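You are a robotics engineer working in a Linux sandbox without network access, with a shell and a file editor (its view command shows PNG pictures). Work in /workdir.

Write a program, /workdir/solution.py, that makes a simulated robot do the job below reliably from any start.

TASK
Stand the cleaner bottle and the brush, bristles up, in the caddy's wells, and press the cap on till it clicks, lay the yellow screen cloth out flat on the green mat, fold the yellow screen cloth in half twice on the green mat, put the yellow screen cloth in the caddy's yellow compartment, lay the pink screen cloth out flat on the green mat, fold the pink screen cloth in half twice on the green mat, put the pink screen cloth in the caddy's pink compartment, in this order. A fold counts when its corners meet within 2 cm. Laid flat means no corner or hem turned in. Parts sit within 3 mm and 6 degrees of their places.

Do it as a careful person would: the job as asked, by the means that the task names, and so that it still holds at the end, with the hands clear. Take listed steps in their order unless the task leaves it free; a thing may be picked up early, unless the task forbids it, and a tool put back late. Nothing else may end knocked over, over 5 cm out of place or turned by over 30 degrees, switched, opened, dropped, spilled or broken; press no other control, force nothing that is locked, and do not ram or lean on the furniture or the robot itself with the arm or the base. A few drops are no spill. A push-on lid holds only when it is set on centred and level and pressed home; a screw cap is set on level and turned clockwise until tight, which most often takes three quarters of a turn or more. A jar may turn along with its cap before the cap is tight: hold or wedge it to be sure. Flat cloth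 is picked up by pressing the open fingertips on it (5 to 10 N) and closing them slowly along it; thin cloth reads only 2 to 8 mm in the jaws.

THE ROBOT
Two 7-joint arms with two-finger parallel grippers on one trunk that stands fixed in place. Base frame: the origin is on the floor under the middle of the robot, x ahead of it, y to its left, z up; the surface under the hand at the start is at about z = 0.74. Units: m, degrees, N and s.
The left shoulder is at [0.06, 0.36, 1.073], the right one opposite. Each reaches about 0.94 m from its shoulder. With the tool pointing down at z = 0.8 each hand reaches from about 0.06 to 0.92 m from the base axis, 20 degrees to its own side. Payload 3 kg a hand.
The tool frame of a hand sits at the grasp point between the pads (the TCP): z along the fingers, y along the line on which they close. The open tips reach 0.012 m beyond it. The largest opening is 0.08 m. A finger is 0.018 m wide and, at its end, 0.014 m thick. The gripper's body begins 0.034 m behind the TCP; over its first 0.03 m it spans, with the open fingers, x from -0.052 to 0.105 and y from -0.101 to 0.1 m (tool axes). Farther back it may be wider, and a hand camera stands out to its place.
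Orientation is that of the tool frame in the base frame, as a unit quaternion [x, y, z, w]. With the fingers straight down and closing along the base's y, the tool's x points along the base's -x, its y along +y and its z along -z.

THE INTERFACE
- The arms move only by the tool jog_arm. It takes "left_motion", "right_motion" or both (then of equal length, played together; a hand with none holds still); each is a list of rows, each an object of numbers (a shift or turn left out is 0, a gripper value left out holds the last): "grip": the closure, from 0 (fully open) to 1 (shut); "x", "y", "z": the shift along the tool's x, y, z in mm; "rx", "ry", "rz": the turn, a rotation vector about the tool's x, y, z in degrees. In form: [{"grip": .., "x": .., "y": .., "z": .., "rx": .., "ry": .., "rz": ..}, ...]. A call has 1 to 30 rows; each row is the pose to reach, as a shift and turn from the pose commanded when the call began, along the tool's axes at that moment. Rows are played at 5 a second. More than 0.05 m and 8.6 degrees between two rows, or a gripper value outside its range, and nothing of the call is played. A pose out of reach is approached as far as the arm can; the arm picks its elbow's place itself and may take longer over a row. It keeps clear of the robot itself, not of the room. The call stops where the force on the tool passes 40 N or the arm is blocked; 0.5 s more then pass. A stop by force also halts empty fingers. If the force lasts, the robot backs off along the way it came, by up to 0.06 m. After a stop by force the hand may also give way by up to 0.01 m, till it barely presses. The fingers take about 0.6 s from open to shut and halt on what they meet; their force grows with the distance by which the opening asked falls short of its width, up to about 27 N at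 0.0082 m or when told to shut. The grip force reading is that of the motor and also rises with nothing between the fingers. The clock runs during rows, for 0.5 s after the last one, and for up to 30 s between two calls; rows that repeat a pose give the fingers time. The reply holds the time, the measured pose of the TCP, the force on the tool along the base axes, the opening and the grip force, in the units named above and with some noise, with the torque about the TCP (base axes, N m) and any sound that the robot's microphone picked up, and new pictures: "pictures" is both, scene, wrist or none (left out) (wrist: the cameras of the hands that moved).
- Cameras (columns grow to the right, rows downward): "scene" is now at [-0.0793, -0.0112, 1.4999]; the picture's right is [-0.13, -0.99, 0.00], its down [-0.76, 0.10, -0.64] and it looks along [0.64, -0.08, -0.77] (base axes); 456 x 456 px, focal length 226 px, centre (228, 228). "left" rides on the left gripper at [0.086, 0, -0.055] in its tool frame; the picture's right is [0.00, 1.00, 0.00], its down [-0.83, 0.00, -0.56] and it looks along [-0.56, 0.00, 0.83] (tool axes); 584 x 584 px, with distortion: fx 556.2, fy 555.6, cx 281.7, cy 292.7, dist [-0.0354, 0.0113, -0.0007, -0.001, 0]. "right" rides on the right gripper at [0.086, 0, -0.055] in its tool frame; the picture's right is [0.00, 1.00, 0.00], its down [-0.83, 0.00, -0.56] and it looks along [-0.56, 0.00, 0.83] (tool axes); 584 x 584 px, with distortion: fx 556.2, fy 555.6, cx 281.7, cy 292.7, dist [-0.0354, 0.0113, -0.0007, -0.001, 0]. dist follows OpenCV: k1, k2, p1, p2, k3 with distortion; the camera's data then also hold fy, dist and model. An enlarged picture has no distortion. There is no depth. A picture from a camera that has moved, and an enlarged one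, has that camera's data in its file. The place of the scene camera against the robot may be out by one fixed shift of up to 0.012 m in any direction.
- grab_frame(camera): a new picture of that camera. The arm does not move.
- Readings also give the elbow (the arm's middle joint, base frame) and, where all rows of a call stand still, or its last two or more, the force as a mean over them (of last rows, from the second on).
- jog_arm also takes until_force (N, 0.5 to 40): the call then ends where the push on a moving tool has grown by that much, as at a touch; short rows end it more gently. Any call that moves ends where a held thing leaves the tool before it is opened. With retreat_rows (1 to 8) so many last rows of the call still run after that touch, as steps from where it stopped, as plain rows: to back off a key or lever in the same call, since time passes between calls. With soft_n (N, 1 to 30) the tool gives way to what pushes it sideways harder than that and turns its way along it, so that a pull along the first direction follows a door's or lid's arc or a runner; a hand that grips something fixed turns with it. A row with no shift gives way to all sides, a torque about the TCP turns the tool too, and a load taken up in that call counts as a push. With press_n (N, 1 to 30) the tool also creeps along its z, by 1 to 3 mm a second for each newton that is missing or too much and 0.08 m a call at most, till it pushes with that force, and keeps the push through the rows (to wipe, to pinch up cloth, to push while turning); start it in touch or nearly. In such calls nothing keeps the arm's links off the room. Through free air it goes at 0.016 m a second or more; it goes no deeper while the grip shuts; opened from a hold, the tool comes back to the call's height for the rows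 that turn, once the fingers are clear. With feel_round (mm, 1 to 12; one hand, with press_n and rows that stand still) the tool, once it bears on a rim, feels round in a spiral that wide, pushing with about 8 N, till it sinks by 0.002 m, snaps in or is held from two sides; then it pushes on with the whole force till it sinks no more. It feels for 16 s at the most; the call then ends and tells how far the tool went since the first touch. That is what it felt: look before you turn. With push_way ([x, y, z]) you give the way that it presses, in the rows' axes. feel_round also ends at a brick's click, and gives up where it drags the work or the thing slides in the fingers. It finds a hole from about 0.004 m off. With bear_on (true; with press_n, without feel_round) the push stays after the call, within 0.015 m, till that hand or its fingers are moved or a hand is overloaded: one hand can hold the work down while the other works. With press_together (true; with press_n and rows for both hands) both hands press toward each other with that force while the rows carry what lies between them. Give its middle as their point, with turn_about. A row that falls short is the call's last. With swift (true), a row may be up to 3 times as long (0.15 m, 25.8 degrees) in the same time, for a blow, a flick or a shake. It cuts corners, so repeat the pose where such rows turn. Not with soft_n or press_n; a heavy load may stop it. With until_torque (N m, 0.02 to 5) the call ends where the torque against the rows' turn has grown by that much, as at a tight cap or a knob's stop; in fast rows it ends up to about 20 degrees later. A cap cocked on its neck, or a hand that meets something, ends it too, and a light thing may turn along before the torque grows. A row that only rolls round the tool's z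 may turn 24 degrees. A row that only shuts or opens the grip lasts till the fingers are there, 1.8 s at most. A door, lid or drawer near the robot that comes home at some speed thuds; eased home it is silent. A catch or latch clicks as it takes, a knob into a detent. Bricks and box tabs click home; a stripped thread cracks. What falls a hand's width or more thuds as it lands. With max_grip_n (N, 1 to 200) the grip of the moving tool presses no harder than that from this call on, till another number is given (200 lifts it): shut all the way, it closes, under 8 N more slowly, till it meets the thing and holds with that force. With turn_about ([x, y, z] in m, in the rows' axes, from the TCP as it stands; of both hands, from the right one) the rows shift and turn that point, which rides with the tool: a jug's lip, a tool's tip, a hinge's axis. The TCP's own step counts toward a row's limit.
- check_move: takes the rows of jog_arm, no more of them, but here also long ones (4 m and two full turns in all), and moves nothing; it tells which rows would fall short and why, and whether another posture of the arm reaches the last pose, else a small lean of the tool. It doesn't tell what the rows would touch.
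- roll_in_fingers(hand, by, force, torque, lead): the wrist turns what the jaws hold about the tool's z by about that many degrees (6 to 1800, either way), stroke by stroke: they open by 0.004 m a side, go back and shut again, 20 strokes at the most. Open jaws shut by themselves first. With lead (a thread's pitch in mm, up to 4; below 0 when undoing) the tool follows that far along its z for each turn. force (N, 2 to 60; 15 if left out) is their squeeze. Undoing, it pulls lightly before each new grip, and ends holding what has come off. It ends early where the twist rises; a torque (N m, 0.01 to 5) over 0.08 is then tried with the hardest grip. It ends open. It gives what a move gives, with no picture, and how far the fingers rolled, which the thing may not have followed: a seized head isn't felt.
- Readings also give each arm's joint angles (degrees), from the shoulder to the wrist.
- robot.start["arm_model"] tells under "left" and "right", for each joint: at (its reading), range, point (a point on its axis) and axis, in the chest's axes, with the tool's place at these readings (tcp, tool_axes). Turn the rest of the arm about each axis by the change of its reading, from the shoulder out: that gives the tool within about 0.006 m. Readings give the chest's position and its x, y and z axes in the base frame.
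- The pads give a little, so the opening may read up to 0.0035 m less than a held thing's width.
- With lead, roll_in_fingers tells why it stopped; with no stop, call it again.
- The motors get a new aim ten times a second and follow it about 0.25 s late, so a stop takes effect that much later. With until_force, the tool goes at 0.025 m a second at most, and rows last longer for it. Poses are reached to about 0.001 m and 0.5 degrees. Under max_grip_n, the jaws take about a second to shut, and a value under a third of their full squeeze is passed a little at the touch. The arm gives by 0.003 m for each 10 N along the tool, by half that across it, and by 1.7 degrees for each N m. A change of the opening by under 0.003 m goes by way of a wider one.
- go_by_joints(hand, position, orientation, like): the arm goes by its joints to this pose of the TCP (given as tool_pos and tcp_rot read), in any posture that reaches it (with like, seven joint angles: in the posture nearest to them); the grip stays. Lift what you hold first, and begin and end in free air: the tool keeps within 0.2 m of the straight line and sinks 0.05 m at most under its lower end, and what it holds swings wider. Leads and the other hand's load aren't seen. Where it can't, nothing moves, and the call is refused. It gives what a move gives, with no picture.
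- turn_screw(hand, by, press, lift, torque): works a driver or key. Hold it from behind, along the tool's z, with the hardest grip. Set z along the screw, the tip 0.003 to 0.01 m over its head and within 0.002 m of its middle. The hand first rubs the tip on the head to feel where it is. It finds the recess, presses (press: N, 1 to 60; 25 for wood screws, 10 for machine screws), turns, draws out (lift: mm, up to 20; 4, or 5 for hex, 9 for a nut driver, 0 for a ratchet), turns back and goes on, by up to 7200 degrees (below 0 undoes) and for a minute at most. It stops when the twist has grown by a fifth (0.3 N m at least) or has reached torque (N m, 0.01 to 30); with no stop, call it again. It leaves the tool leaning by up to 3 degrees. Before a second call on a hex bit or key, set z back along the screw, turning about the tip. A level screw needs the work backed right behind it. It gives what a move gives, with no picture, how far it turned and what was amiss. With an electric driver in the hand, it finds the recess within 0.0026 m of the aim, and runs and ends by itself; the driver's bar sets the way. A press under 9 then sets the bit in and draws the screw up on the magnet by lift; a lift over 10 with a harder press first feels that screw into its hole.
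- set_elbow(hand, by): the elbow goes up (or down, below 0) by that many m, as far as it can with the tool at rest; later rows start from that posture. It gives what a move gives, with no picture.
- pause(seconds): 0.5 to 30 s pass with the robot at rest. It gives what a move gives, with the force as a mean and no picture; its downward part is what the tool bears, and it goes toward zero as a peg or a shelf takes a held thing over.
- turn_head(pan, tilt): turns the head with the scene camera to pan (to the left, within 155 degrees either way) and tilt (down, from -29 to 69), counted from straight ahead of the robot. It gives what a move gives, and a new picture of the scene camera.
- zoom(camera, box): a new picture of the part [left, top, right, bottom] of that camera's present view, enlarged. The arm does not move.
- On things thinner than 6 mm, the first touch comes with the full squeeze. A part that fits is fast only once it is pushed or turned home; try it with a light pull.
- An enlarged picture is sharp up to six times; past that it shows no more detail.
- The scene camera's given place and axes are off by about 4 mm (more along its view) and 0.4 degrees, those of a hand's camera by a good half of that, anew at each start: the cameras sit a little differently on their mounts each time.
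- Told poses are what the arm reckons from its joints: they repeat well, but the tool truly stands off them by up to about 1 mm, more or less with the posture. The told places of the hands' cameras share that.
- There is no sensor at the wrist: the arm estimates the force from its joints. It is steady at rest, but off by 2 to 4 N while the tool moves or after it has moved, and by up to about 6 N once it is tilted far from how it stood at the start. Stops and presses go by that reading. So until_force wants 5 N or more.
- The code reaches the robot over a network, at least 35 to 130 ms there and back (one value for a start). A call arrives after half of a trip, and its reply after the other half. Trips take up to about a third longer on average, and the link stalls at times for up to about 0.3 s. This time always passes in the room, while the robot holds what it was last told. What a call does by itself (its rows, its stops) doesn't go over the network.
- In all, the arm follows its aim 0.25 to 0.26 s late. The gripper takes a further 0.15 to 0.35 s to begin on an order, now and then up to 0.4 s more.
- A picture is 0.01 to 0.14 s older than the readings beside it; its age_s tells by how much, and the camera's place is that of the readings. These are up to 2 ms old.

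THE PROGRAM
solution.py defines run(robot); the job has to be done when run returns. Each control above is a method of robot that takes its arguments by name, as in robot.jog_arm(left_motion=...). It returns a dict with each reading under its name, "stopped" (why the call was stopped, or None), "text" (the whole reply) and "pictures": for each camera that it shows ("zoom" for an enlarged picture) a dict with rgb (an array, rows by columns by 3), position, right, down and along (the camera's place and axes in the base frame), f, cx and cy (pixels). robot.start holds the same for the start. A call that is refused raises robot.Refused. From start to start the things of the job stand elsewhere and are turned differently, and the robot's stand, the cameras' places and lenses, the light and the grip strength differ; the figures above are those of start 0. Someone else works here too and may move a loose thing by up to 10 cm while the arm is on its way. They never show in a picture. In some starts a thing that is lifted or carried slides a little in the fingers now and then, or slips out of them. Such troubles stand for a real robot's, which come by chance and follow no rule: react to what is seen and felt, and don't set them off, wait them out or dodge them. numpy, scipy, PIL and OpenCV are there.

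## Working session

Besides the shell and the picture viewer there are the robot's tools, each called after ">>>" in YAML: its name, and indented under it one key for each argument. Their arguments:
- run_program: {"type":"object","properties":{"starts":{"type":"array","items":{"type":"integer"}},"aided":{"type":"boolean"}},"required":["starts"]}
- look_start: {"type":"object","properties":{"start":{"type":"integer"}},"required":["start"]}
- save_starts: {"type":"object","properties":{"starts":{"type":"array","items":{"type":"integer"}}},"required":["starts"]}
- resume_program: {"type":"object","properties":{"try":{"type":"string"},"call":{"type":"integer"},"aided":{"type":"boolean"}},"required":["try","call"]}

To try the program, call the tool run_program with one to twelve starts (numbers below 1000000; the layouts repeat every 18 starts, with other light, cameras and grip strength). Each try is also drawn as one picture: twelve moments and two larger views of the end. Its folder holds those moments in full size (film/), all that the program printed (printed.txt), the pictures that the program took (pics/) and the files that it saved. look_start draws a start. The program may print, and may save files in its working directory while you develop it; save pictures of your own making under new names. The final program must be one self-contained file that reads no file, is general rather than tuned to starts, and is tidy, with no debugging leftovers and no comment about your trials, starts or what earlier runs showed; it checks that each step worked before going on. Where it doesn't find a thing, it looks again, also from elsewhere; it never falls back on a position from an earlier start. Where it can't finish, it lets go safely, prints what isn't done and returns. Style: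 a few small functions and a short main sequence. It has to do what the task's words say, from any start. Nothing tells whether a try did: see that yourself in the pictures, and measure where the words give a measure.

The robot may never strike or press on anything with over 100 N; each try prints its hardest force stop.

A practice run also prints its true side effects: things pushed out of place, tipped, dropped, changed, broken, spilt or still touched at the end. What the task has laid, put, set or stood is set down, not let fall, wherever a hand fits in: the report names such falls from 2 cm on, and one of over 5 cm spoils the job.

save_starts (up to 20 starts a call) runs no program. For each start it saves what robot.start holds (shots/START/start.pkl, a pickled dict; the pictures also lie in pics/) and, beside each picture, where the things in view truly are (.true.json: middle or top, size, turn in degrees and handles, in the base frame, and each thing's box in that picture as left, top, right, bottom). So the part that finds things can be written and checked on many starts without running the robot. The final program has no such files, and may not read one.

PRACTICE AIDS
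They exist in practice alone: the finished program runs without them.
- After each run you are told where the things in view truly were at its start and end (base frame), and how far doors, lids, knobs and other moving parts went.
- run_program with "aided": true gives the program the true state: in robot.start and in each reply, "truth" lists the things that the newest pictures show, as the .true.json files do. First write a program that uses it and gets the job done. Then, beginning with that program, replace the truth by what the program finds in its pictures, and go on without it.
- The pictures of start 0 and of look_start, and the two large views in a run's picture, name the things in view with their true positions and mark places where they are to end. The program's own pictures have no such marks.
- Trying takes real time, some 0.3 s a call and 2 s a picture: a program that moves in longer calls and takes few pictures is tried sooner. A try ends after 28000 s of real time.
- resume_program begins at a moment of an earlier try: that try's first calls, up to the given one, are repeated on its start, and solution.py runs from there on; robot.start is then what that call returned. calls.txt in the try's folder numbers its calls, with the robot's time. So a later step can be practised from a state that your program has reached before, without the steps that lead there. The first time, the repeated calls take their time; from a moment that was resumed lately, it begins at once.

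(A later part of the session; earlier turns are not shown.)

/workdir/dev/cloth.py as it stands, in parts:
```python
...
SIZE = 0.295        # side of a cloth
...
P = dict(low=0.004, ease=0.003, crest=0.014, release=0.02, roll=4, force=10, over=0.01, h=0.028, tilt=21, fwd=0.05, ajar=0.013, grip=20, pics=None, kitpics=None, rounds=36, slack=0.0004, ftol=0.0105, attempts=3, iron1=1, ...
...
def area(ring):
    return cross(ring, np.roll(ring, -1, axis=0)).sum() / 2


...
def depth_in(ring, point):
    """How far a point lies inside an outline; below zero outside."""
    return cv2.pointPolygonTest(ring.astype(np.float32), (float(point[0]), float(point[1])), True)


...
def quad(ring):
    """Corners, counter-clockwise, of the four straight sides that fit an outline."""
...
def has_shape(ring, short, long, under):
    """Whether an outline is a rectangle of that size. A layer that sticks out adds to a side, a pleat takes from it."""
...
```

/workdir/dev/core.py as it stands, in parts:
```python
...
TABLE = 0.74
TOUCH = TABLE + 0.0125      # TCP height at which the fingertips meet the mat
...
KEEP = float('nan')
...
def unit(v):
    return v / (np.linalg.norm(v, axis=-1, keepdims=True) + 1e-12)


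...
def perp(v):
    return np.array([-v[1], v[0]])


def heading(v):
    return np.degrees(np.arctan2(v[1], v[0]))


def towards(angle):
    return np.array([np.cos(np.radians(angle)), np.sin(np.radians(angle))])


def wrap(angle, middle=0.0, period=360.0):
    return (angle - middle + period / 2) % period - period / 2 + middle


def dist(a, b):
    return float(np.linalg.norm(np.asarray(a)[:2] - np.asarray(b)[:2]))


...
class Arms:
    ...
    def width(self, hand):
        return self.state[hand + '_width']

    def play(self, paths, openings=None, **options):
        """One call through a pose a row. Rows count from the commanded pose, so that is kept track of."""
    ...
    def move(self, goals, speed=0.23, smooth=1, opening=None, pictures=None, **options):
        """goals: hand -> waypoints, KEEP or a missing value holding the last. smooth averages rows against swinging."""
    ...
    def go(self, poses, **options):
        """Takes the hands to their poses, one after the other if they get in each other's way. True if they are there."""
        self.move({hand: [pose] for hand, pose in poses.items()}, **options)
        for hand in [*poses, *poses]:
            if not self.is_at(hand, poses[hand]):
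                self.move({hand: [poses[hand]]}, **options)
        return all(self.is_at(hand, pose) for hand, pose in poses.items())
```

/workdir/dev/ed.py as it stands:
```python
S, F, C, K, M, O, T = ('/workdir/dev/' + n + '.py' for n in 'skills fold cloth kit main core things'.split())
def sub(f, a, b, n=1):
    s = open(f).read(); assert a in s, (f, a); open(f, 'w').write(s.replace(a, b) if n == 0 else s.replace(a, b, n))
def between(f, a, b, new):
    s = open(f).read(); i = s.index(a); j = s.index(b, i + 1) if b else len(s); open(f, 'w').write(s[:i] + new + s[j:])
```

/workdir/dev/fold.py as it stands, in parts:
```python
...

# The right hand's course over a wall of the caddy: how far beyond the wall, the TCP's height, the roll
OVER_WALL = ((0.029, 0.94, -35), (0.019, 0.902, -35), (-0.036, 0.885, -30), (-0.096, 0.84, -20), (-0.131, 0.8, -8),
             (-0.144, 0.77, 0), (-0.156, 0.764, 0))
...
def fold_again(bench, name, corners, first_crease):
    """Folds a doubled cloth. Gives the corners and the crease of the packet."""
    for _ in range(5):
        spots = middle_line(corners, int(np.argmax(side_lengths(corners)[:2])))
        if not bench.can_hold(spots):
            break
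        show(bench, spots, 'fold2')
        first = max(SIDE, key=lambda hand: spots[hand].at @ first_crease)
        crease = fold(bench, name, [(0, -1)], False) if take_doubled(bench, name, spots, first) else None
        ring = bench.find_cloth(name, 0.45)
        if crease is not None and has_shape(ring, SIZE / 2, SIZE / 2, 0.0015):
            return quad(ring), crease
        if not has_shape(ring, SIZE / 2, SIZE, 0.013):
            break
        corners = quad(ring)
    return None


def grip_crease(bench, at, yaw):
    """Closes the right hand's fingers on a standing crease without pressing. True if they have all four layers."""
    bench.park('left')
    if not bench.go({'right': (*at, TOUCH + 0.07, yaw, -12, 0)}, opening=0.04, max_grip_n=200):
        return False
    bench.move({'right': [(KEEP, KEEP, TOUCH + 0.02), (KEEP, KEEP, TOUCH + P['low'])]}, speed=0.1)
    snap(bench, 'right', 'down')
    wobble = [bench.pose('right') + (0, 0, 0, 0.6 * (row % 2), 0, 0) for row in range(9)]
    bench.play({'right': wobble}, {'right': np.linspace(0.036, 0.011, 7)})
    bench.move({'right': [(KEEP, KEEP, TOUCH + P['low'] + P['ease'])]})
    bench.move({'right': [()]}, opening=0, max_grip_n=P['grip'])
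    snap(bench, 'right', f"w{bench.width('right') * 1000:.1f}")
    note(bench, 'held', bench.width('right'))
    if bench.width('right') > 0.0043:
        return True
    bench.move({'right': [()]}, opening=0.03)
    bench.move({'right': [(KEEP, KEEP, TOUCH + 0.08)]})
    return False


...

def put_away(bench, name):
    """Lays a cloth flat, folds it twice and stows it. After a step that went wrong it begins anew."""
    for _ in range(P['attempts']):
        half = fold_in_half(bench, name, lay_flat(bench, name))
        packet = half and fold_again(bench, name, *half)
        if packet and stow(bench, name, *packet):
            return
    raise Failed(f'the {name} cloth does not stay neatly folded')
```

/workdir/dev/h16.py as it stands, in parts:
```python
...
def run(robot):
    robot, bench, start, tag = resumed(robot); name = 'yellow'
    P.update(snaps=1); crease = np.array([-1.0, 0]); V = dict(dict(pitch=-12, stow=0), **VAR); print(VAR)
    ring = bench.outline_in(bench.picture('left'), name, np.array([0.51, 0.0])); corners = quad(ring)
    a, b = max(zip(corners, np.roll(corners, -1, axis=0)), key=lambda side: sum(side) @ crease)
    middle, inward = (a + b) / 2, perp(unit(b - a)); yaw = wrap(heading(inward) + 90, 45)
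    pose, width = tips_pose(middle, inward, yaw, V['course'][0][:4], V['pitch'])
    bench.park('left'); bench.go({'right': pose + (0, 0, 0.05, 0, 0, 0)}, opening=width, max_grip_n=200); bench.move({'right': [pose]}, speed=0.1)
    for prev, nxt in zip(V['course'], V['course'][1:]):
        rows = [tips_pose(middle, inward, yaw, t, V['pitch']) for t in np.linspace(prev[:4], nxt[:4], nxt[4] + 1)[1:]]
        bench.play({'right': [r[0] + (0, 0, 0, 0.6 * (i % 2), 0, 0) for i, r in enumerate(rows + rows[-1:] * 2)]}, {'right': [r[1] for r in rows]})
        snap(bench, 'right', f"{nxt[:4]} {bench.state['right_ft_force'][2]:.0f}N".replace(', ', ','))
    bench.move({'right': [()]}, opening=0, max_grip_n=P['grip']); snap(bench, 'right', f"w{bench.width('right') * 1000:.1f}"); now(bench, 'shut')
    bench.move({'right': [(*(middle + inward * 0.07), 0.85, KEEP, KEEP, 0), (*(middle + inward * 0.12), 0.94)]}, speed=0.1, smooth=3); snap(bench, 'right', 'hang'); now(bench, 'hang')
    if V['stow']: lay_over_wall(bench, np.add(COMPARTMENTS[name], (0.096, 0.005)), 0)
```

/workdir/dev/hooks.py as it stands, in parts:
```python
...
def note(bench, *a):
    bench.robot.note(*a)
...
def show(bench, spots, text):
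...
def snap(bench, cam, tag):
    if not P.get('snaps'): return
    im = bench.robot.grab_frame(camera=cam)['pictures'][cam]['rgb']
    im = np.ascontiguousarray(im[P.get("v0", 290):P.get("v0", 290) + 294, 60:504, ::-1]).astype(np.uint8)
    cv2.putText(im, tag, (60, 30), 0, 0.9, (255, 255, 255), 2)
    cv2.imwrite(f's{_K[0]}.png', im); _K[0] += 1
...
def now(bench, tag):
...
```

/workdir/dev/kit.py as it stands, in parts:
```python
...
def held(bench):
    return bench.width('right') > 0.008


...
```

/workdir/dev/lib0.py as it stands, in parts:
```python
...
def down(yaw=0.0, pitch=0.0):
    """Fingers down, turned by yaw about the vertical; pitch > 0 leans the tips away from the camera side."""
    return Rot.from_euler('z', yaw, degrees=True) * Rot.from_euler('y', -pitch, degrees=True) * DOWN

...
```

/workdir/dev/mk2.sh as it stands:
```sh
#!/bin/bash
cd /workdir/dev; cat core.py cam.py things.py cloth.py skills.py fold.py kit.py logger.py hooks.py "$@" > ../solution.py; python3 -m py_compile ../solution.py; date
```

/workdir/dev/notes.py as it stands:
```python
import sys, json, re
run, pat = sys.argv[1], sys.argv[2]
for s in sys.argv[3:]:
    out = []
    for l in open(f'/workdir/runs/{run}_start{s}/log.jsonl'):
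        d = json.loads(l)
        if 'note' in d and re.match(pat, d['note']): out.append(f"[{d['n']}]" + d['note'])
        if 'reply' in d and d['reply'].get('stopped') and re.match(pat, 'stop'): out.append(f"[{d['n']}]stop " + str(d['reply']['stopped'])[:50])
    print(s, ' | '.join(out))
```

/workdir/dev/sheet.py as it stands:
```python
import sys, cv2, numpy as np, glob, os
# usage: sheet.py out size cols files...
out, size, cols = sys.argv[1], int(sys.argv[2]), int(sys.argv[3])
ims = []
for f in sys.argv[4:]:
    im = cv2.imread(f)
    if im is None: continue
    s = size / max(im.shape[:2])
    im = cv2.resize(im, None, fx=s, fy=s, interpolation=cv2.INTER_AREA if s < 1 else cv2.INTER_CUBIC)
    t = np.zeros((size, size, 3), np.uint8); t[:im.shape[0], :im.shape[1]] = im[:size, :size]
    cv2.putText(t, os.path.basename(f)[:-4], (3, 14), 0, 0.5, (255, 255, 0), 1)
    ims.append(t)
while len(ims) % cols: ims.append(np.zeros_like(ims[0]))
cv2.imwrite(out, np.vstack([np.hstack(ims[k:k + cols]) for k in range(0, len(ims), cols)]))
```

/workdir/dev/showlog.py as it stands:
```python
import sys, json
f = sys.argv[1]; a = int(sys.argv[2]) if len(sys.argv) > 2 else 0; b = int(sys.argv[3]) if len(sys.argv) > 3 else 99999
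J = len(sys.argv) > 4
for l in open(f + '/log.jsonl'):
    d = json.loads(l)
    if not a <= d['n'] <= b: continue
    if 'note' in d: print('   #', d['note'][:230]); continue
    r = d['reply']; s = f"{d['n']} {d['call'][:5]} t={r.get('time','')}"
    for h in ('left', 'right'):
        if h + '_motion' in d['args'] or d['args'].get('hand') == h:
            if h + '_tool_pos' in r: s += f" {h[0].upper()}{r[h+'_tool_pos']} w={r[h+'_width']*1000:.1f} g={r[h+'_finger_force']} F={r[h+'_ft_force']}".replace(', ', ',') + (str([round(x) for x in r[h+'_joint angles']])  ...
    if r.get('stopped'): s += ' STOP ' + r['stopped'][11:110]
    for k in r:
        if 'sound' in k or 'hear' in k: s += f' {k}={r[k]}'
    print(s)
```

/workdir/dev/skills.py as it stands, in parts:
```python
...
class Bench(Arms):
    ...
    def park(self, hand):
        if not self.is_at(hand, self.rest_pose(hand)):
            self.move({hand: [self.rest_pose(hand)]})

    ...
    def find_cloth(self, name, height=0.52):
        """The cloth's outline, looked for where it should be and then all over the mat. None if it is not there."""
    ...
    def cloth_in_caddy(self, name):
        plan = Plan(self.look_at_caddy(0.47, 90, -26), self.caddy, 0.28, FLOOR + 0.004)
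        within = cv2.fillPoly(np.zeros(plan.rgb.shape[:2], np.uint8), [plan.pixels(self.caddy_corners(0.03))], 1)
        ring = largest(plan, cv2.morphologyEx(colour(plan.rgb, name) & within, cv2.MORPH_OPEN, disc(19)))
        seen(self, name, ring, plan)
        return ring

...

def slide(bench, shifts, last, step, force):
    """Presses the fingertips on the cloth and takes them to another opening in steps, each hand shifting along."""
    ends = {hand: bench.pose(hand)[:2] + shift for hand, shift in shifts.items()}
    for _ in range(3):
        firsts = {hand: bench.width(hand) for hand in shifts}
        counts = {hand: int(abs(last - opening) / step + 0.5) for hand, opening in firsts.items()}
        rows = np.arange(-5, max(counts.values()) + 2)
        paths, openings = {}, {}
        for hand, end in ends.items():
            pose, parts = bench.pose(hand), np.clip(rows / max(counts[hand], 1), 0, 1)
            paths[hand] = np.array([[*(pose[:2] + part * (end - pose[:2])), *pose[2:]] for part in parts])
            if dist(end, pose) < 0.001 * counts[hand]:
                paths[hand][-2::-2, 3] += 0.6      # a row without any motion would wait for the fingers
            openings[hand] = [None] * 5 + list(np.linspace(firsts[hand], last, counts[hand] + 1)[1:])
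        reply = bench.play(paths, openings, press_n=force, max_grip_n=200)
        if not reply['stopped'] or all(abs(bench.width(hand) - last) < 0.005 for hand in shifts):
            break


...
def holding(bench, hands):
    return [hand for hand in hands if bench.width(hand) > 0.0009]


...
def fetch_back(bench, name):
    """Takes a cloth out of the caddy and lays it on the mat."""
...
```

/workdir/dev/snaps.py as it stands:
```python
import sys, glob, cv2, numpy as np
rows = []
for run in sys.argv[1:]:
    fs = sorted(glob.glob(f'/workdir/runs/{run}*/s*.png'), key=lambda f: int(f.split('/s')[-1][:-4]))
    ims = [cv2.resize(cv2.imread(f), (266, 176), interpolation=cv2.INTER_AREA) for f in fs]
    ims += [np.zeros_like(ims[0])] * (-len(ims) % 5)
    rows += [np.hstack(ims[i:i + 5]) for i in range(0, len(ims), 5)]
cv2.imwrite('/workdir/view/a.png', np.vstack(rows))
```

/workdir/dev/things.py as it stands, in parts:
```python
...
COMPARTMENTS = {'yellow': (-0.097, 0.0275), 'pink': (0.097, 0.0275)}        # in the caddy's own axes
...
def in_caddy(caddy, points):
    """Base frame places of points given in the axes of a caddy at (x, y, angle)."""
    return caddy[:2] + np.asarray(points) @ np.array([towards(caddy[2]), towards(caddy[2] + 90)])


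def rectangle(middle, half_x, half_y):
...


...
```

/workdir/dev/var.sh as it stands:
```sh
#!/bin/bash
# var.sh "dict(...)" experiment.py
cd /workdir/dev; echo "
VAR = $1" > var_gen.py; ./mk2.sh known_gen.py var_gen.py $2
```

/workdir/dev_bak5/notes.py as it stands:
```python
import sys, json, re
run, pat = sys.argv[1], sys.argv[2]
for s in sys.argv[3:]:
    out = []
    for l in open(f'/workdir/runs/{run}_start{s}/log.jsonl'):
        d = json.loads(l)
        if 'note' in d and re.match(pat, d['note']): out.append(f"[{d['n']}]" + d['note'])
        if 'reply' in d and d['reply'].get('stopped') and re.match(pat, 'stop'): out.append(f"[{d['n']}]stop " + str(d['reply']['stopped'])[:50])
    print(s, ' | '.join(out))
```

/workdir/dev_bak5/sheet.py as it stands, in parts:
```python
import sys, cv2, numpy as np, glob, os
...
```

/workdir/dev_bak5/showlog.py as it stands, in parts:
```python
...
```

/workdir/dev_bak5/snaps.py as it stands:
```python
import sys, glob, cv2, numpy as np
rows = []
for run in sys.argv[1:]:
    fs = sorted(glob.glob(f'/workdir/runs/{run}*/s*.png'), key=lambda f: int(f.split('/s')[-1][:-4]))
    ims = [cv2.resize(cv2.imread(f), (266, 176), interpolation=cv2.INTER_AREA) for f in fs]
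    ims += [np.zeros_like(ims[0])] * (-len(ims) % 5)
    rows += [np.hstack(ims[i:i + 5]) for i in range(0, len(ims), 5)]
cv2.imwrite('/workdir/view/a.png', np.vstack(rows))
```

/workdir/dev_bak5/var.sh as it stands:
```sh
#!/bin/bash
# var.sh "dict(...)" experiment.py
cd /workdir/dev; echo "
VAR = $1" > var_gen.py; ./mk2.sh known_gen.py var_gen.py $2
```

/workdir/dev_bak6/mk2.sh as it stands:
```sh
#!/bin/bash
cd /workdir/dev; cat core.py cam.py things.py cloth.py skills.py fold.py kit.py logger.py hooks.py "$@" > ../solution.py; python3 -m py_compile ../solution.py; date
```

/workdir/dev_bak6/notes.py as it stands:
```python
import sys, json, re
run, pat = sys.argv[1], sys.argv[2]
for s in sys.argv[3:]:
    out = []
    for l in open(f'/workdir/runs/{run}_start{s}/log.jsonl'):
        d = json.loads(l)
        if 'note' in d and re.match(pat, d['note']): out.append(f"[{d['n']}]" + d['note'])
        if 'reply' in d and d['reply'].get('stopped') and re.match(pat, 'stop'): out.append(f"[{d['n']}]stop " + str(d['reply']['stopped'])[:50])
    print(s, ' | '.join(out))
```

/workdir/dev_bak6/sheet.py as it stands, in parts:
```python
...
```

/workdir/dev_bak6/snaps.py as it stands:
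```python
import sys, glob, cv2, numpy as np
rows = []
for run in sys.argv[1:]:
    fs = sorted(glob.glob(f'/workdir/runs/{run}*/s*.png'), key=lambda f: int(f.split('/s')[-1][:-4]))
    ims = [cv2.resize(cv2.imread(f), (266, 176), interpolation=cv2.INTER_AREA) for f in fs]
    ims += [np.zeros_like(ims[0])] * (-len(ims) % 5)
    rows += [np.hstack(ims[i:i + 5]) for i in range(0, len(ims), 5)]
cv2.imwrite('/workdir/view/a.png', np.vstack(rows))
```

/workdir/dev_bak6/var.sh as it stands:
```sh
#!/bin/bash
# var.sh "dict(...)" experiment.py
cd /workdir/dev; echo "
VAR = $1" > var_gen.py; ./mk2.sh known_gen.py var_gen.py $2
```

```bash
cd /workdir; cp -r dev dev_bak7; cat > /tmp/e.py <<'EOF'
exec(open('/workdir/dev/ed.py').read())
between(F, 'def grip_crease', 'def put_away(', '''def grip_crease(bench, edge, inward):
    """Strokes the packet's crease upright with one fingertip and closes the other on it. True if all four layers are held."""
    yaw = wrap(heading(inward) + 90, 45)

    def pose_and_opening(fingertips):
        outer, inner = np.reshape(fingertips, (2, 2)) / 1000
        tilt, middle = heading(inner - outer), (outer + inner) / 2 + 0.0125 * perp(unit(inner - outer))
        return np.array([*(edge + inward * middle[0]), TABLE + middle[1] + 0.0017, yaw, -12, -tilt]), dist(outer, inner)
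    pose, opening = pose_and_opening(STROKE[0][0])
    bench.park('left')
    if not bench.go({'right': pose + (0, 0, 0.05, 0, 0, 0)}, opening=opening, max_grip_n=200):
        return False
    bench.move({'right': [pose]}, speed=0.1)
    for (first, _), (last, count) in zip(STROKE, STROKE[1:]):
        poses, openings = zip(*map(pose_and_opening, np.linspace(first, last, count + 1)[1:]))
        bench.play({'right': wobbling(poses + poses[-1:] * 2)}, {'right': openings})
        if last[0] in (10, 17): snap(bench, 'right', f"{bench.state['right_ft_force'][2]:.0f}N")
    bench.move({'right': [()]}, opening=0, max_grip_n=P['grip'])
    snap(bench, 'right', f"w{bench.width('right') * 1000:.1f}"); now(bench, 'shut')
    note(bench, 'packet', bench.width('right'))
    if bench.width('right') > 0.0043:
        return True
    bench.move({'right': [()]}, opening=0.03)
    bench.move({'right': [(KEEP, KEEP, TOUCH + 0.08)]})
    return False


def take_packet(bench, name, corners, crease):
    """Takes the folded cloth by the middle of its last crease and lifts it till it hangs. True if it is held."""
    for _ in range(3):
        a, b = max(zip(corners, np.roll(corners, -1, axis=0)), key=lambda side: sum(side) @ crease)
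        middle, inward = (a + b) / 2, perp(unit(b - a))
        show(bench, {}, 'take')
        if grip_crease(bench, middle, inward):
            bench.move({'right': [(*(middle + inward * 0.07), 0.85, KEEP, KEEP, 0), (*(middle + inward * 0.12), 0.94)]}, speed=0.1, smooth=3)
            return bool(holding(bench, ['right']))
        ring = bench.find_cloth(name, 0.45)
        if not has_shape(ring, SIZE / 2, SIZE / 2, 0.012):
            break
        corners = quad(ring)
    return False


def lay_in(bench, name):
    """Draws the hanging packet over the far wall of its compartment and lays it down. The rim strokes its layers together."""
    wall, angle = in_caddy(bench.caddy, np.add(COMPARTMENTS[name], (0.096, 0.005))), bench.caddy[2]
    course = [(*(wall + towards(angle) * beyond), z, angle + 90, -12, roll) for beyond, z, roll in OVER_WALL]
    bench.move({'right': course[:1]}, speed=0.12, smooth=4)
    now(bench, 'over')
    note(bench, 'over', bench.width('right'), round(dist(bench.pose('right'), course[0]), 3))
    bench.move({'right': course[1:]}, speed=0.08, smooth=3)
    snap(bench, 'right', 'laid'); now(bench, 'laid')
    bench.move({'right': [()]}, opening=0.02)
    bench.move({'right': [(KEEP, KEEP, 0.9)]})


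def stow(bench, name, corners, crease):
    """Puts the packet into its compartment. True if it is seen there, still folded."""
    if not take_packet(bench, name, corners, crease):
        return False
    lay_in(bench, name)
    ring = bench.cloth_in_caddy(name)
    show(bench, {}, 'stowed'); now(bench, 'stowed')
    walls = in_caddy(bench.caddy, rectangle(COMPARTMENTS[name], 0.104, 0.102))
    if ring is not None and 0.19 < area(ring) / SIZE ** 2 < 0.36 and all(depth_in(walls, point) > 0 for point in ring):
        return True
    fetch_back(bench, name)
    return False


''')
sub(F, '''# The right hand's course over''', '''# Taking up the packet: how far the outer and the inner fingertip are in from its crease and how high, in mm; rows to get there
STROKE = (((-6, 20, 58, 23), 0), ((-6, 0.5, 58, 3), 5), ((3, 0.5, 58, 3), 3), ((6, 6, 58, 3), 3), ((10, 10, 58, 3), 3),
          ((15, 9, 58, 3), 2), ((16, 7, 58, 9), 2), ((17, 6, 28, 7), 8))

# The right hand's course over''')
sub(F, "[(0, -1)], False)", "[(0, -1)], True)")
sub(S, '''def slide(bench''', '''def wobbling(path):
    """The path with a slight turn in every other row: a row without any motion would wait for the fingers."""
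    path = np.array(path)
    path[-2::-2, 3] += 0.6
    return path


def slide(bench''')
sub(S, '''            paths[hand] = np.array([[*(pose[:2] + part * (end - pose[:2])), *pose[2:]] for part in parts])
            if dist(end, pose) < 0.001 * counts[hand]:
                paths[hand][-2::-2, 3] += 0.6      # a row without any motion would wait for the fingers
''', '''            path = np.array([[*(pose[:2] + part * (end - pose[:2])), *pose[2:]] for part in parts])
            paths[hand] = wobbling(path) if dist(end, pose) < 0.001 * counts[hand] else path
''')
EOF
python3 /tmp/e.py; cat dev/h11.py; cat dev/h12.py; cat dev/known_gen.py | cut -c1-300
```

```text
def both(bench, tag):
    snap(bench, 'left', tag); snap(bench, 'right', tag); now(bench, tag)

def run(robot):
    robot, bench, start, tag = resumed(robot); name = 'yellow'
    P.update(snaps=1, v0=VAR.get('v0', 290)); bench.places[name] = np.array([0.5, 0.0]); ahead = crease = np.array([-1.0, 0])
    V = dict(dict(descent=((0.16, 0.87), (0.03, 0.775), (0, TOUCH + 0.012)), lean=0, open=0.02, shift=0.0, then=(), depth=0.025, span=0.044, roll=4, force=5, last=0.012, ease=0.002, pitch=-12, stow=0, grasp=1), **VAR); print(VAR)
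    gap = dist(bench.pose('left'), bench.pose('right')); end = (bench.pose('left')[:2] + bench.pose('right')[:2]) / 2 + ahead * 0.2
    def at(back, z, roll=0): return leaning(pair(end - ahead * back, 0, gap, z, lean(gap)), -ahead, roll)
    now(bench, 'hang')
    bench.move(in_turn(*[at(back, z, V['lean'] * (z < 0.8)) for back, z in V['descent']]), speed=0.1, smooth=4); both(bench, 'down')
    back, z = V['descent'][-1]
    for back, z in V.get('stops', ()):
        z += TOUCH; bench.move(in_turn(at(back, z, V['lean'])), speed=0.06); snap(bench, 'left', f'{z - TOUCH:.3f}'); now(bench, 'stop')
    a, b = at(back, z, V['lean']), at(back - V['shift'], z, V['lean'])
    bench.play({h: [np.add(a[h], np.subtract(b[h], a[h]) * t) for t in (0, 0, 0.5, 1, 1, 1)] for h in SIDE}, dict.fromkeys(SIDE, [V['open']] * 6)); both(bench, 'open')
    for bk, zz in V['then']: bench.move(in_turn(at(bk, TOUCH + zz, V['lean'])), speed=0.04)
    bench.move({hand: [(KEEP, KEEP, TOUCH + 0.035)] for hand in SIDE}, speed=0.05); both(bench, 'up')
    bench.move({hand: [(KEEP, KEEP, TOUCH + 0.08)] for hand in SIDE})
    if not V['grasp']: return
    corners = quad(bench.find_cloth(name, 0.45)); print(side_lengths(corners).round(3)); now(bench, 'left')
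    k = max(range(4), key=lambda k: (corners[k] + corners[(k + 1) % 4]) @ crease)
    middle, ahead = (corners[k] + corners[(k + 1) % 4]) / 2, -perp(unit(corners[(k + 1) % 4] - corners[k]))
    yaw = wrap(heading(ahead) + 90, 80, 180)
    at = middle + ahead * (V['span'] / 2 - V['depth'])
    bench.park('left')
    bench.go({'right': (*at, TOUCH + 0.1, yaw, V['pitch'], V['roll'] * np.sign(towards(yaw - 90) @ ahead))}, opening=V['span'], max_grip_n=200)
    if V['force']:
        bench.move({'right': [(*at, TOUCH + 0.014)]}); snap(bench, 'right', 'down')
        slide(bench, {'right': -ahead * (V['span'] - V['last']) / 2}, V['last'], 0.004, V['force']); snap(bench, 'right', 'slid')
    else:
        bench.move({'right': [(*at, TOUCH + V['z'])]}); snap(bench, 'right', 'down')
        n = 8; p = bench.pose('right'); end = np.r_[middle - ahead * V['to'], TOUCH + V.get('z1', V['z']), p[3:]]
        bench.play({'right': [p + (end - p) * min(i / n, 1) for i in range(n + 2)]}, {'right': list(np.linspace(V['span'], V['last'], n + 1)[1:])}); snap(bench, 'right', 'slid')
    squeeze(bench, ['right'], 0.004, V['ease']); snap(bench, 'right', f"w{bench.width('right') * 1000:.1f}")
    bench.move({'right': [(*(middle - ahead * 0.07), 0.85, KEEP, KEEP, 0), (*(middle - ahead * 0.12), 0.93)]}, speed=0.1, smooth=3); snap(bench, 'right', 'hang'); now(bench, 'hang')
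    if V['stow']:
        lay_in(bench, name); now(bench, 'laid'); ring = bench.cloth_in_caddy(name); print(side_lengths(quad(ring)).round(3), misfit(ring, quad(ring))); show(bench, {}, '')

def run(robot):
    robot, bench, start, tag = resumed(robot); name = 'yellow'
    P.update(snaps=1); bench.places[name] = np.array([0.57, 0.1])
    P.update(VAR); packet = fold_again(bench, name, quad(bench.find_cloth(name, 0.45)), towards(-45))
    print(packet and side_lengths(packet[0]).round(3))
    if packet: print(stow(bench, name, *packet))

KNOWN = [{'start': 3, 'tag': 0, 'key': [0.5782, 0.0276, 1.0993, 0.449, -0.2728, 1.0296, 1.44], 'errors': {'left': [0.00114, -0.00069, 0.00375, -0.00418, -0.00355, 0.00323], 'right': [0.00334, -0.00495, 0.00205, -0.00455, -0.00458, -0.00069]}, 'caddy': [0.591, -0.241, -90.0]}]
```

```bash
cd /workdir; dev/var.sh "dict()" h12.py
```

```text
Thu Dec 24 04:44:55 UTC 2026
```

>>> resume_program:
  try: "runs/032_start3"
  call: 57
  aided: true

```text
start 3: the program ran to its end; ended at 274 s after 85 calls; force stops 0; side effects: none; picture: runs/065_start3/film.png
truly, at the start (base frame, m): cleaning caddy middle [0.591, -0.241, 0.758], turned -90.0 degrees; screen cleaner bottle middle [0.541, -0.241, 0.803], turned -90.0 degrees; dusting brush middle [0.641, -0.181, 0.791], turned -90.0 degrees; bottle cap middle [0.446, -0.176, 0.76], turned 90.0 degrees; yellow screen cloth middle [0.489, 0.358, 0.758], its own corners [[0.429, 0.288, 0.741], [0.477, 0.364, 0.741], [0.534, 0.458, 0.741], [0.571, 0.385, 0.753]], 21% lying open; green mat top [0.607, -0.075, 0.74], turned -90.0 degrees; caddy's yellow compartment top [0.494, -0.214, 0.744], turned -90.0 degrees; pink screen cloth middle [0.725, 0.354, 0.761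], its own corners [[0.634, 0.305, 0.741], [0.67, 0.413, 0.742], [0.682, 0.453, 0.769], [0.799, 0.278, 0.767]], 27% lying open; caddy's pink compartment top [0.688, -0.214, 0.744], turned -90.0 degrees; orange t-shirt middle [0.57, -0.547, 0.793], its own corners (two of the hem, then the upper outer ends) [[0.691, -0.526, 0.795], [0.687, -0.591, 0.79], [0.6, -0.618, 0.791], [0.605, -0.475, 0.793]], the middle of its top edge [0.696, -0.547, 0.789], 28% lying open; folded orange t-shirt middle [0.58, -0.553, 0.771], turned -89.0 degrees; folded orange t-shirt middle [0.588, -0.548, 0.75], turned -91.0 degrees
truly, at the end (base frame, m): cleaning caddy middle [0.591, -0.241, 0.758], turned -90.0 degrees; screen cleaner bottle middle [0.541, -0.241, 0.803], turned -90.0 degrees; dusting brush middle [0.645, -0.179, 0.791], turned -107.0 degrees; bottle cap middle [0.446, -0.176, 0.76], turned 90.0 degrees; yellow screen cloth middle [0.493, -0.002, 0.744], its own corners [[0.569, 0.066, 0.743], [0.561, 0.071, 0.742], [0.519, 0.079, 0.743], [0.571, 0.06, 0.744]], 28% lying open; green mat top [0.607, -0.075, 0.74], turned -90.0 degrees; caddy's yellow compartment top [0.494, -0.214, 0.744], turned -90.0 degrees; pink screen cloth middle [0.752, 0.434, 0.756], its own corners [[0.713, 0.381, 0.741], [0.729, 0.419, 0.741], [0.765, 0.501, 0.743], [0.765, 0.44, 0.798]], 17% lying open; caddy's pink compartment top [0.688, -0.214, 0.744], turned -90.0 degrees; orange t-shirt middle [0.57, -0.547, 0.793], its own corners (two of the hem, then the upper outer ends) [[0.691, -0.526, 0.795], [0.687, -0.591, 0.79], [0.6, -0.618, 0.791], [0.605, -0.475, 0.793]], the middle of its top edge [0.696, -0.547, 0.789], 28% lying open; folded orange t-shirt middle [0.58, -0.553, 0.771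], turned -89.0 degrees; folded orange t-shirt middle [0.588, -0.548, 0.75], turned -91.0 degrees
[0.151 0.151 0.158 0.152]
False
```

```bash
cd /workdir; python3 dev/snaps.py 065; python3 dev/notes.py 065 'now|held|MISS|shape|over|packet' 3
```

```text
3 [1]shape 0 yellow 0.51 [4, 7, 296, 296, 298, 298] [148, 299, 146, 298] 6 | [12]held 0.0053 0.0048 0 [-1.0, -0.0] | [17]now down 19 [[-1,-1,0],[-11,5,-1],[7,-1,1],[6,-4,0]] top 0.769 [(10, 14, 5.9), (3, 11, 5.1)] | [21]now up 20 [[-1,-1,-1],[-11,6,-1],[8,0,1],[6,-4,0]] top 0.76 [(-1, 35, 20.3), (0, 35, 20.2)] | [27]shape 1 yellow 0.27 [4, 6, 8, 9, 13, 16] [151, 151, 158, 152] 6 | [42]now shut 16 [[6,0,-2],[-3,5,-2],[-9,-1,2],[7,-4,0]] top 0.77 [(1, 277, 79.7), (2, 9, 3.0)] | [42]packet 0.003 | [45]shape 2 yellow 0.27 [5, 9, 10, 14, 16, 17] [149, 146, 150, 160] 6 | [60]now shut 50 [[13,-1,-1],[4,4,-2],[-33,2,3],[15,-6,0]] top 0.775 [(1, 274, 79.7), (6, 10, 4.3)] | [60]packet 0.0043 | [65]shape 3 yellow 0.27 [5, 10, 15, 37, 46, 48] [153, 148, 150, 160] 7 | [80]now shut 54 [[15,-1,-1],[7,4,-2],[-36,5,4],[16,-7,0]] top 0.77 [(1, 275, 79.7), (3, 8, 2.1)] | [80]packet 0.0021 | [85]shape 4 yellow 0.28 [6, 9, 15, 43, 52, 55] [155, 149, 150, 160] 9
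```

View /workdir/view/a.png

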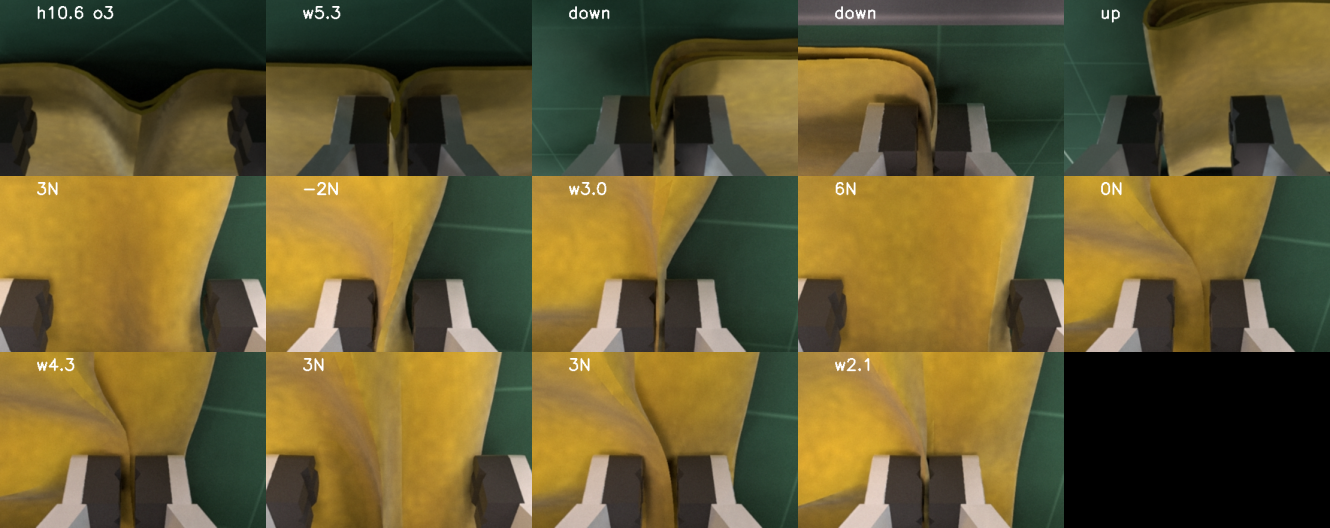

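```bash
cd /workdir; ls runs/064_start3/s*.png; python3 dev/sheet.py view/a.png 444 4 runs/064_start3/s1.png runs/064_start3/s3.png runs/064_start3/s6.png runs/064_start3/s7.png runs/065_start3/s5.png runs/065_start3/s6.png runs/065_start3/s7.png runs/065_start3/o1.jpg; python3 dev/showlog.py runs/065_start3 27 43 | cut -c1-220; python3 - <<'EOF'
import json
for l in open('/workdir/runs/065_start3/log.jsonl'):
    d=json.loads(l)
    for t in d.get('reply',{}).get('truth',[]) or []:
        if t['name'].startswith('yellow screen'): print(d['n'], t['top_z'], end=' | ')
EOF
```

```text
runs/064_start3/s0.png
runs/064_start3/s1.png
runs/064_start3/s2.png
runs/064_start3/s3.png
runs/064_start3/s4.png
runs/064_start3/s5.png
runs/064_start3/s6.png
runs/064_start3/s7.png
runs/064_start3/s8.png
27 jog_a t=185.5 L[0.4966,-0.0467,1.0669] w=79.7 g=0.0 F=[0.9,0.1,1.0] R[0.5298,-0.2726,1.0304] w=80.0 g=0.0 F=[0.0,-0.2,-0.6]
   # shape 1 yellow 0.27 [4, 6, 8, 9, 13, 16] [151, 151, 158, 152] 6
   # seen 1 yellow 0.27 a0.27 m6 [[0.586, 0.068, 0.743], [0.575, 0.074, 0.741], [0.581, 0.07, 0.745], [0.587, 0.064, 0.744]] [0.1509999930858612, 0.1509999930858612, 0.15800000727176666, 0.15199999511241913] 186
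   # act 1 take
28 jog_a t=188.5 L[0.5309,0.2993,1.0296] w=79.7 g=0.1 F=[0.4,0.1,0.6]
29 jog_a t=190.6 R[0.4566,-0.0018,0.8245] w=64.0 g=0.0 F=[-1.2,-1.1,-0.1]
30 jog_a t=191.8 R[0.457,-0.0019,0.7749] w=64.0 g=0.0 F=[1.0,-0.6,-1.3]
31 jog_a t=193.7 R[0.457,-0.0016,0.7562] w=64.1 g=0.1 F=[-0.4,-1.0,1.6]
32 jog_a t=195.3 R[0.4611,-0.0012,0.7559] w=54.9 g=0.1 F=[-1.3,1.7,2.8]
33 jog_a t=196.8 R[0.4642,-0.0011,0.7593] w=51.7 g=0.1 F=[-1.3,0.9,4.1]
34 jog_a t=198.3 R[0.4676,-0.0008,0.7623] w=48.2 g=0.1 F=[-2.5,0.5,3.4]
35 grab_ t=
36 jog_a t=199.8 R[0.4693,-0.0011,0.7618] w=42.5 g=0.0 F=[-3.9,-0.8,4.5]
37 jog_a t=201.6 R[0.4684,-0.0019,0.7616] w=41.9 g=0.0 F=[0.3,-0.9,0.6]
38 jog_a t=204.1 R[0.4525,-0.0019,0.7601] w=11.4 g=0.4 F=[0.0,-0.2,-2.4]
39 grab_ t=
40 jog_a t=205.6 R[0.4533,-0.0014,0.7615] w=3.0 g=25.5 F=[-1.1,0.4,2.5]
41 grab_ t=
42 grab_ t=
   # now shut 16 [[6,0,-2],[-3,5,-2],[-9,-1,2],[7,-4,0]] top 0.77 [(1, 277, 79.7), (2, 9, 3.0)]
   # packet 0.003
43 jog_a t=207.2 R[0.4533,-0.0013,0.7617] w=30.0 g=0.0 F=[-1.8,0.8,-1.3]
1 0.758 | 2 0.758 | 3 0.758 | 4 0.761 | 5 0.766 | 6 0.793 | 7 0.761 | 8 0.761 | 9 0.761 | 10 0.761 | 11 0.762 | 12 0.762 | 13 0.924 | 14 0.769 | 15 0.769 | 16 0.769 | 17 0.769 | 18 0.771 | 19 0.76 | 20 0.76 | 21 0.76 | 22 0.76 | 23 0.767 | 24 0.767 | 25 0.767 | 26 0.767 | 27 0.767 | 28 0.767 | 29 0.767 | 30 0.767 | 31 0.767 | 32 0.766 | 33 0.766 | 34 0.766 | 35 0.766 | 36 0.767 | 37 0.766 | 38 0.769 | 39 0.769 | 40 0.769 | 41 0.77 | 42 0.77 | 43 0.766 | 44 0.764 | 45 0.764 | 46 0.764 | 47 0.764 | 48 0.764 | 49 0.765 | 50 0.765 | 51 0.766 | 52 0.766 | 53 0.766 | 54 0.766 | 55 0.765 | 56 0.779 | 57 0.779 | 58 0.776 | 59 0.775 | 60 0.775 | 61 0.767 | 62 0.767 | 63 0.767 | 64 0.767 | 65 0.767 | 66 0.767 | 67 0.767 | 68 0.767 | 69 0.767 | 70 0.766 | 71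 0.766 | 72 0.766 | 73 0.766 | 74 0.766 | 75 0.765 | 76 0.773 | 77 0.773 | 78 0.77 | 79 0.77 | 80 0.77 | 81 0.766 | 82 0.766 | 83 0.766 | 84 0.766 | 85 0.766 | 
```

View /workdir/view/a.png

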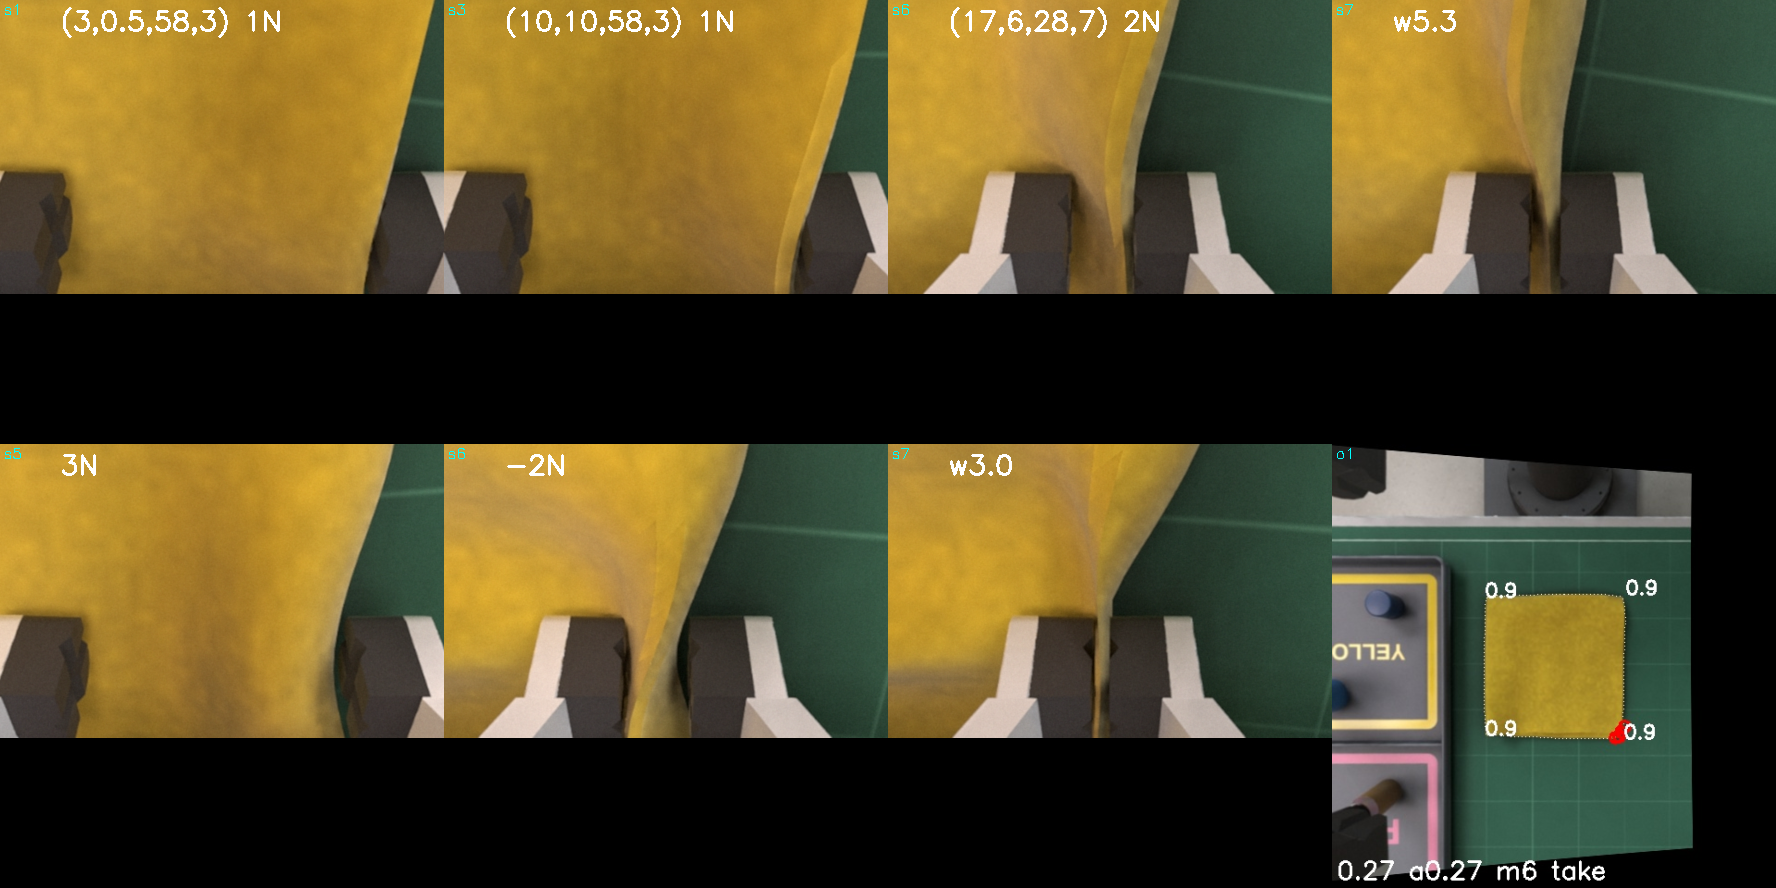

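```bash
cd /workdir; sed -i 's/bench.outline_in(bench.picture(.left.), name, np.array(\[0.51, 0.0\]))/bench.outline_in(bench.picture("left"), name, np.array([0.51, 0.0]))/; s/lay_over_wall(bench, np.add(COMPARTMENTS\[name\], (0.096, 0.005)), 0)/lay_in(bench, name); now(bench, "end"); bench.cloth_in_caddy(name); show(bench, {}, "")/' dev/h16.py; dev/var.sh "dict(course=((-6,20,40,23),(-6,0.5,40,3,5),(3,0.5,40,3,3),(6,6,40,3,3),(11,11,40,3,3),(18,10,40,3,3),(25,8,40,3.5,3),(29,7,40,7,3)))" h16.py
```

```text
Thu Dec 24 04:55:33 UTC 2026
```

>>> resume_program:
  try: "runs/065_start3"
  call: 27
  aided: true

```text
start 3: the program crashed; ended at 67 s after 0 calls; force stops 1, the hardest at 40 N; side effects: kit yellow is still touched; picture: runs/066_start3/film.png
truly, at the start (base frame, m): cleaning caddy middle [0.591, -0.241, 0.758], turned -90.0 degrees; screen cleaner bottle middle [0.541, -0.241, 0.803], turned -90.0 degrees; dusting brush middle [0.641, -0.181, 0.791], turned -90.0 degrees; bottle cap middle [0.446, -0.176, 0.76], turned 90.0 degrees; yellow screen cloth middle [0.489, 0.358, 0.758], its own corners [[0.429, 0.288, 0.741], [0.477, 0.364, 0.741], [0.534, 0.458, 0.741], [0.571, 0.385, 0.753]], 21% lying open; green mat top [0.607, -0.075, 0.74], turned -90.0 degrees; caddy's yellow compartment top [0.494, -0.214, 0.744], turned -90.0 degrees; pink screen cloth middle [0.725, 0.354, 0.761], its own corners [[0.634, 0.305, 0.741], [0.67, 0.413, 0.742], [0.682, 0.453, 0.769], [0.799, 0.278, 0.767]], 27% lying open; caddy's pink compartment top [0.688, -0.214, 0.744], turned -90.0 degrees; orange t-shirt middle [0.57, -0.547, 0.793], its own corners (two of the hem, then the upper outer ends) [[0.691, -0.526, 0.795], [0.687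, -0.591, 0.79], [0.6, -0.618, 0.791], [0.605, -0.475, 0.793]], the middle of its top edge [0.696, -0.547, 0.789], 28% lying open; folded orange t-shirt middle [0.58, -0.553, 0.771], turned -89.0 degrees; folded orange t-shirt middle [0.588, -0.548, 0.75], turned -91.0 degrees
truly, at the end (base frame, m): cleaning caddy middle [0.591, -0.241, 0.758], turned -90.0 degrees; screen cleaner bottle middle [0.541, -0.241, 0.803], turned -90.0 degrees; bottle cap middle [0.446, -0.176, 0.76], turned 90.0 degrees; yellow screen cloth middle [0.483, 0.219, 0.75], its own corners [[0.538, 0.128, 0.741], [0.45, 0.069, 0.74], [0.512, 0.314, 0.741], [0.541, 0.333, 0.741]], 36% lying open; caddy's yellow compartment top [0.494, -0.214, 0.744], turned -90.0 degrees; pink screen cloth middle [0.752, 0.434, 0.756], its own corners [[0.713, 0.381, 0.741], [0.729, 0.419, 0.741], [0.765, 0.501, 0.743], [0.765, 0.44, 0.798]], 17% lying open; caddy's pink compartment top [0.688, -0.214, 0.744], turned -90.0 degrees
{'course': ((-6, 20, 40, 23), (-6, 0.5, 40, 3, 5), (3, 0.5, 40, 3, 3), (6, 6, 40, 3, 3), (11, 11, 40, 3, 3), (18, 10, 40, 3, 3), (25, 8, 40, 3.5, 3), (29, 7, 40, 7, 3))}
Traceback (most recent call last):
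  File "solution.py", line 1551, in run
    ring = bench.outline_in(bench.picture("left"), name, np.array([0.51, 0.0])); corners = quad(ring)
                            ~~~~~~~~~~~~~^^^^^^^^
  File "solution.py", line 621, in picture
    return corrected(self.state['pictures'][hand], self.errors.get(hand, np.zeros(6)))
                     ~~~~~~~~~~~~~~~~~~~~~~^^^^^^
KeyError: 'left'
```

```bash
cd /workdir; python3 dev/snaps.py 066; python3 dev/notes.py 066 'now|held|MISS|shape|over|packet' 3; head -c 600 runs/065_start3/calls.txt; wc -l runs/065_start3/calls.txt
```

```text
3 
1 4.6 s jog_arm
2 6.7 s jog_arm
3 8.9 s jog_arm
4 11.3 s jog_arm
5 14.7 s jog_arm
6 15.8 s jog_arm
7 18.0 s jog_arm
8 19.4 s jog_arm
9 24.7 s jog_arm
10 27.8 s jog_arm
11 30.7 s jog_arm
12 31.8 s jog_arm
13 34.0 s jog_arm
14 35.8 s jog_arm
15 38.4 s jog_arm
16 39.3 s jog_arm
17 42.9 s jog_arm
18 44.0 s jog_arm
19 48.8 s jog_arm
20 52.9 s jog_arm
21 54.3 s jog_arm
22 55.2 s jog_arm
23 57.9 s jog_arm
24 58.9 s jog_arm
25 61.5 s jog_arm
26 62.6 s jog_arm
27 66.7 s jog_arm
28 67.8 s jog_arm
29 71.1 s jog_arm
30 73.1 s jog_arm
31 77.0 s jog_arm
32 78.4 s jog_arm
33 81.1 s jog_arm
34 82.8 s jog_arm
142 runs/065_start3/calls.txtTraceback (most recent call last):
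  File "/workdir/dev/snaps.py", line 6, in <module>
    ims += [np.zeros_like(ims[0])] * (-len(ims) % 5)
                          ~~~^^^
IndexError: list index out of range
```

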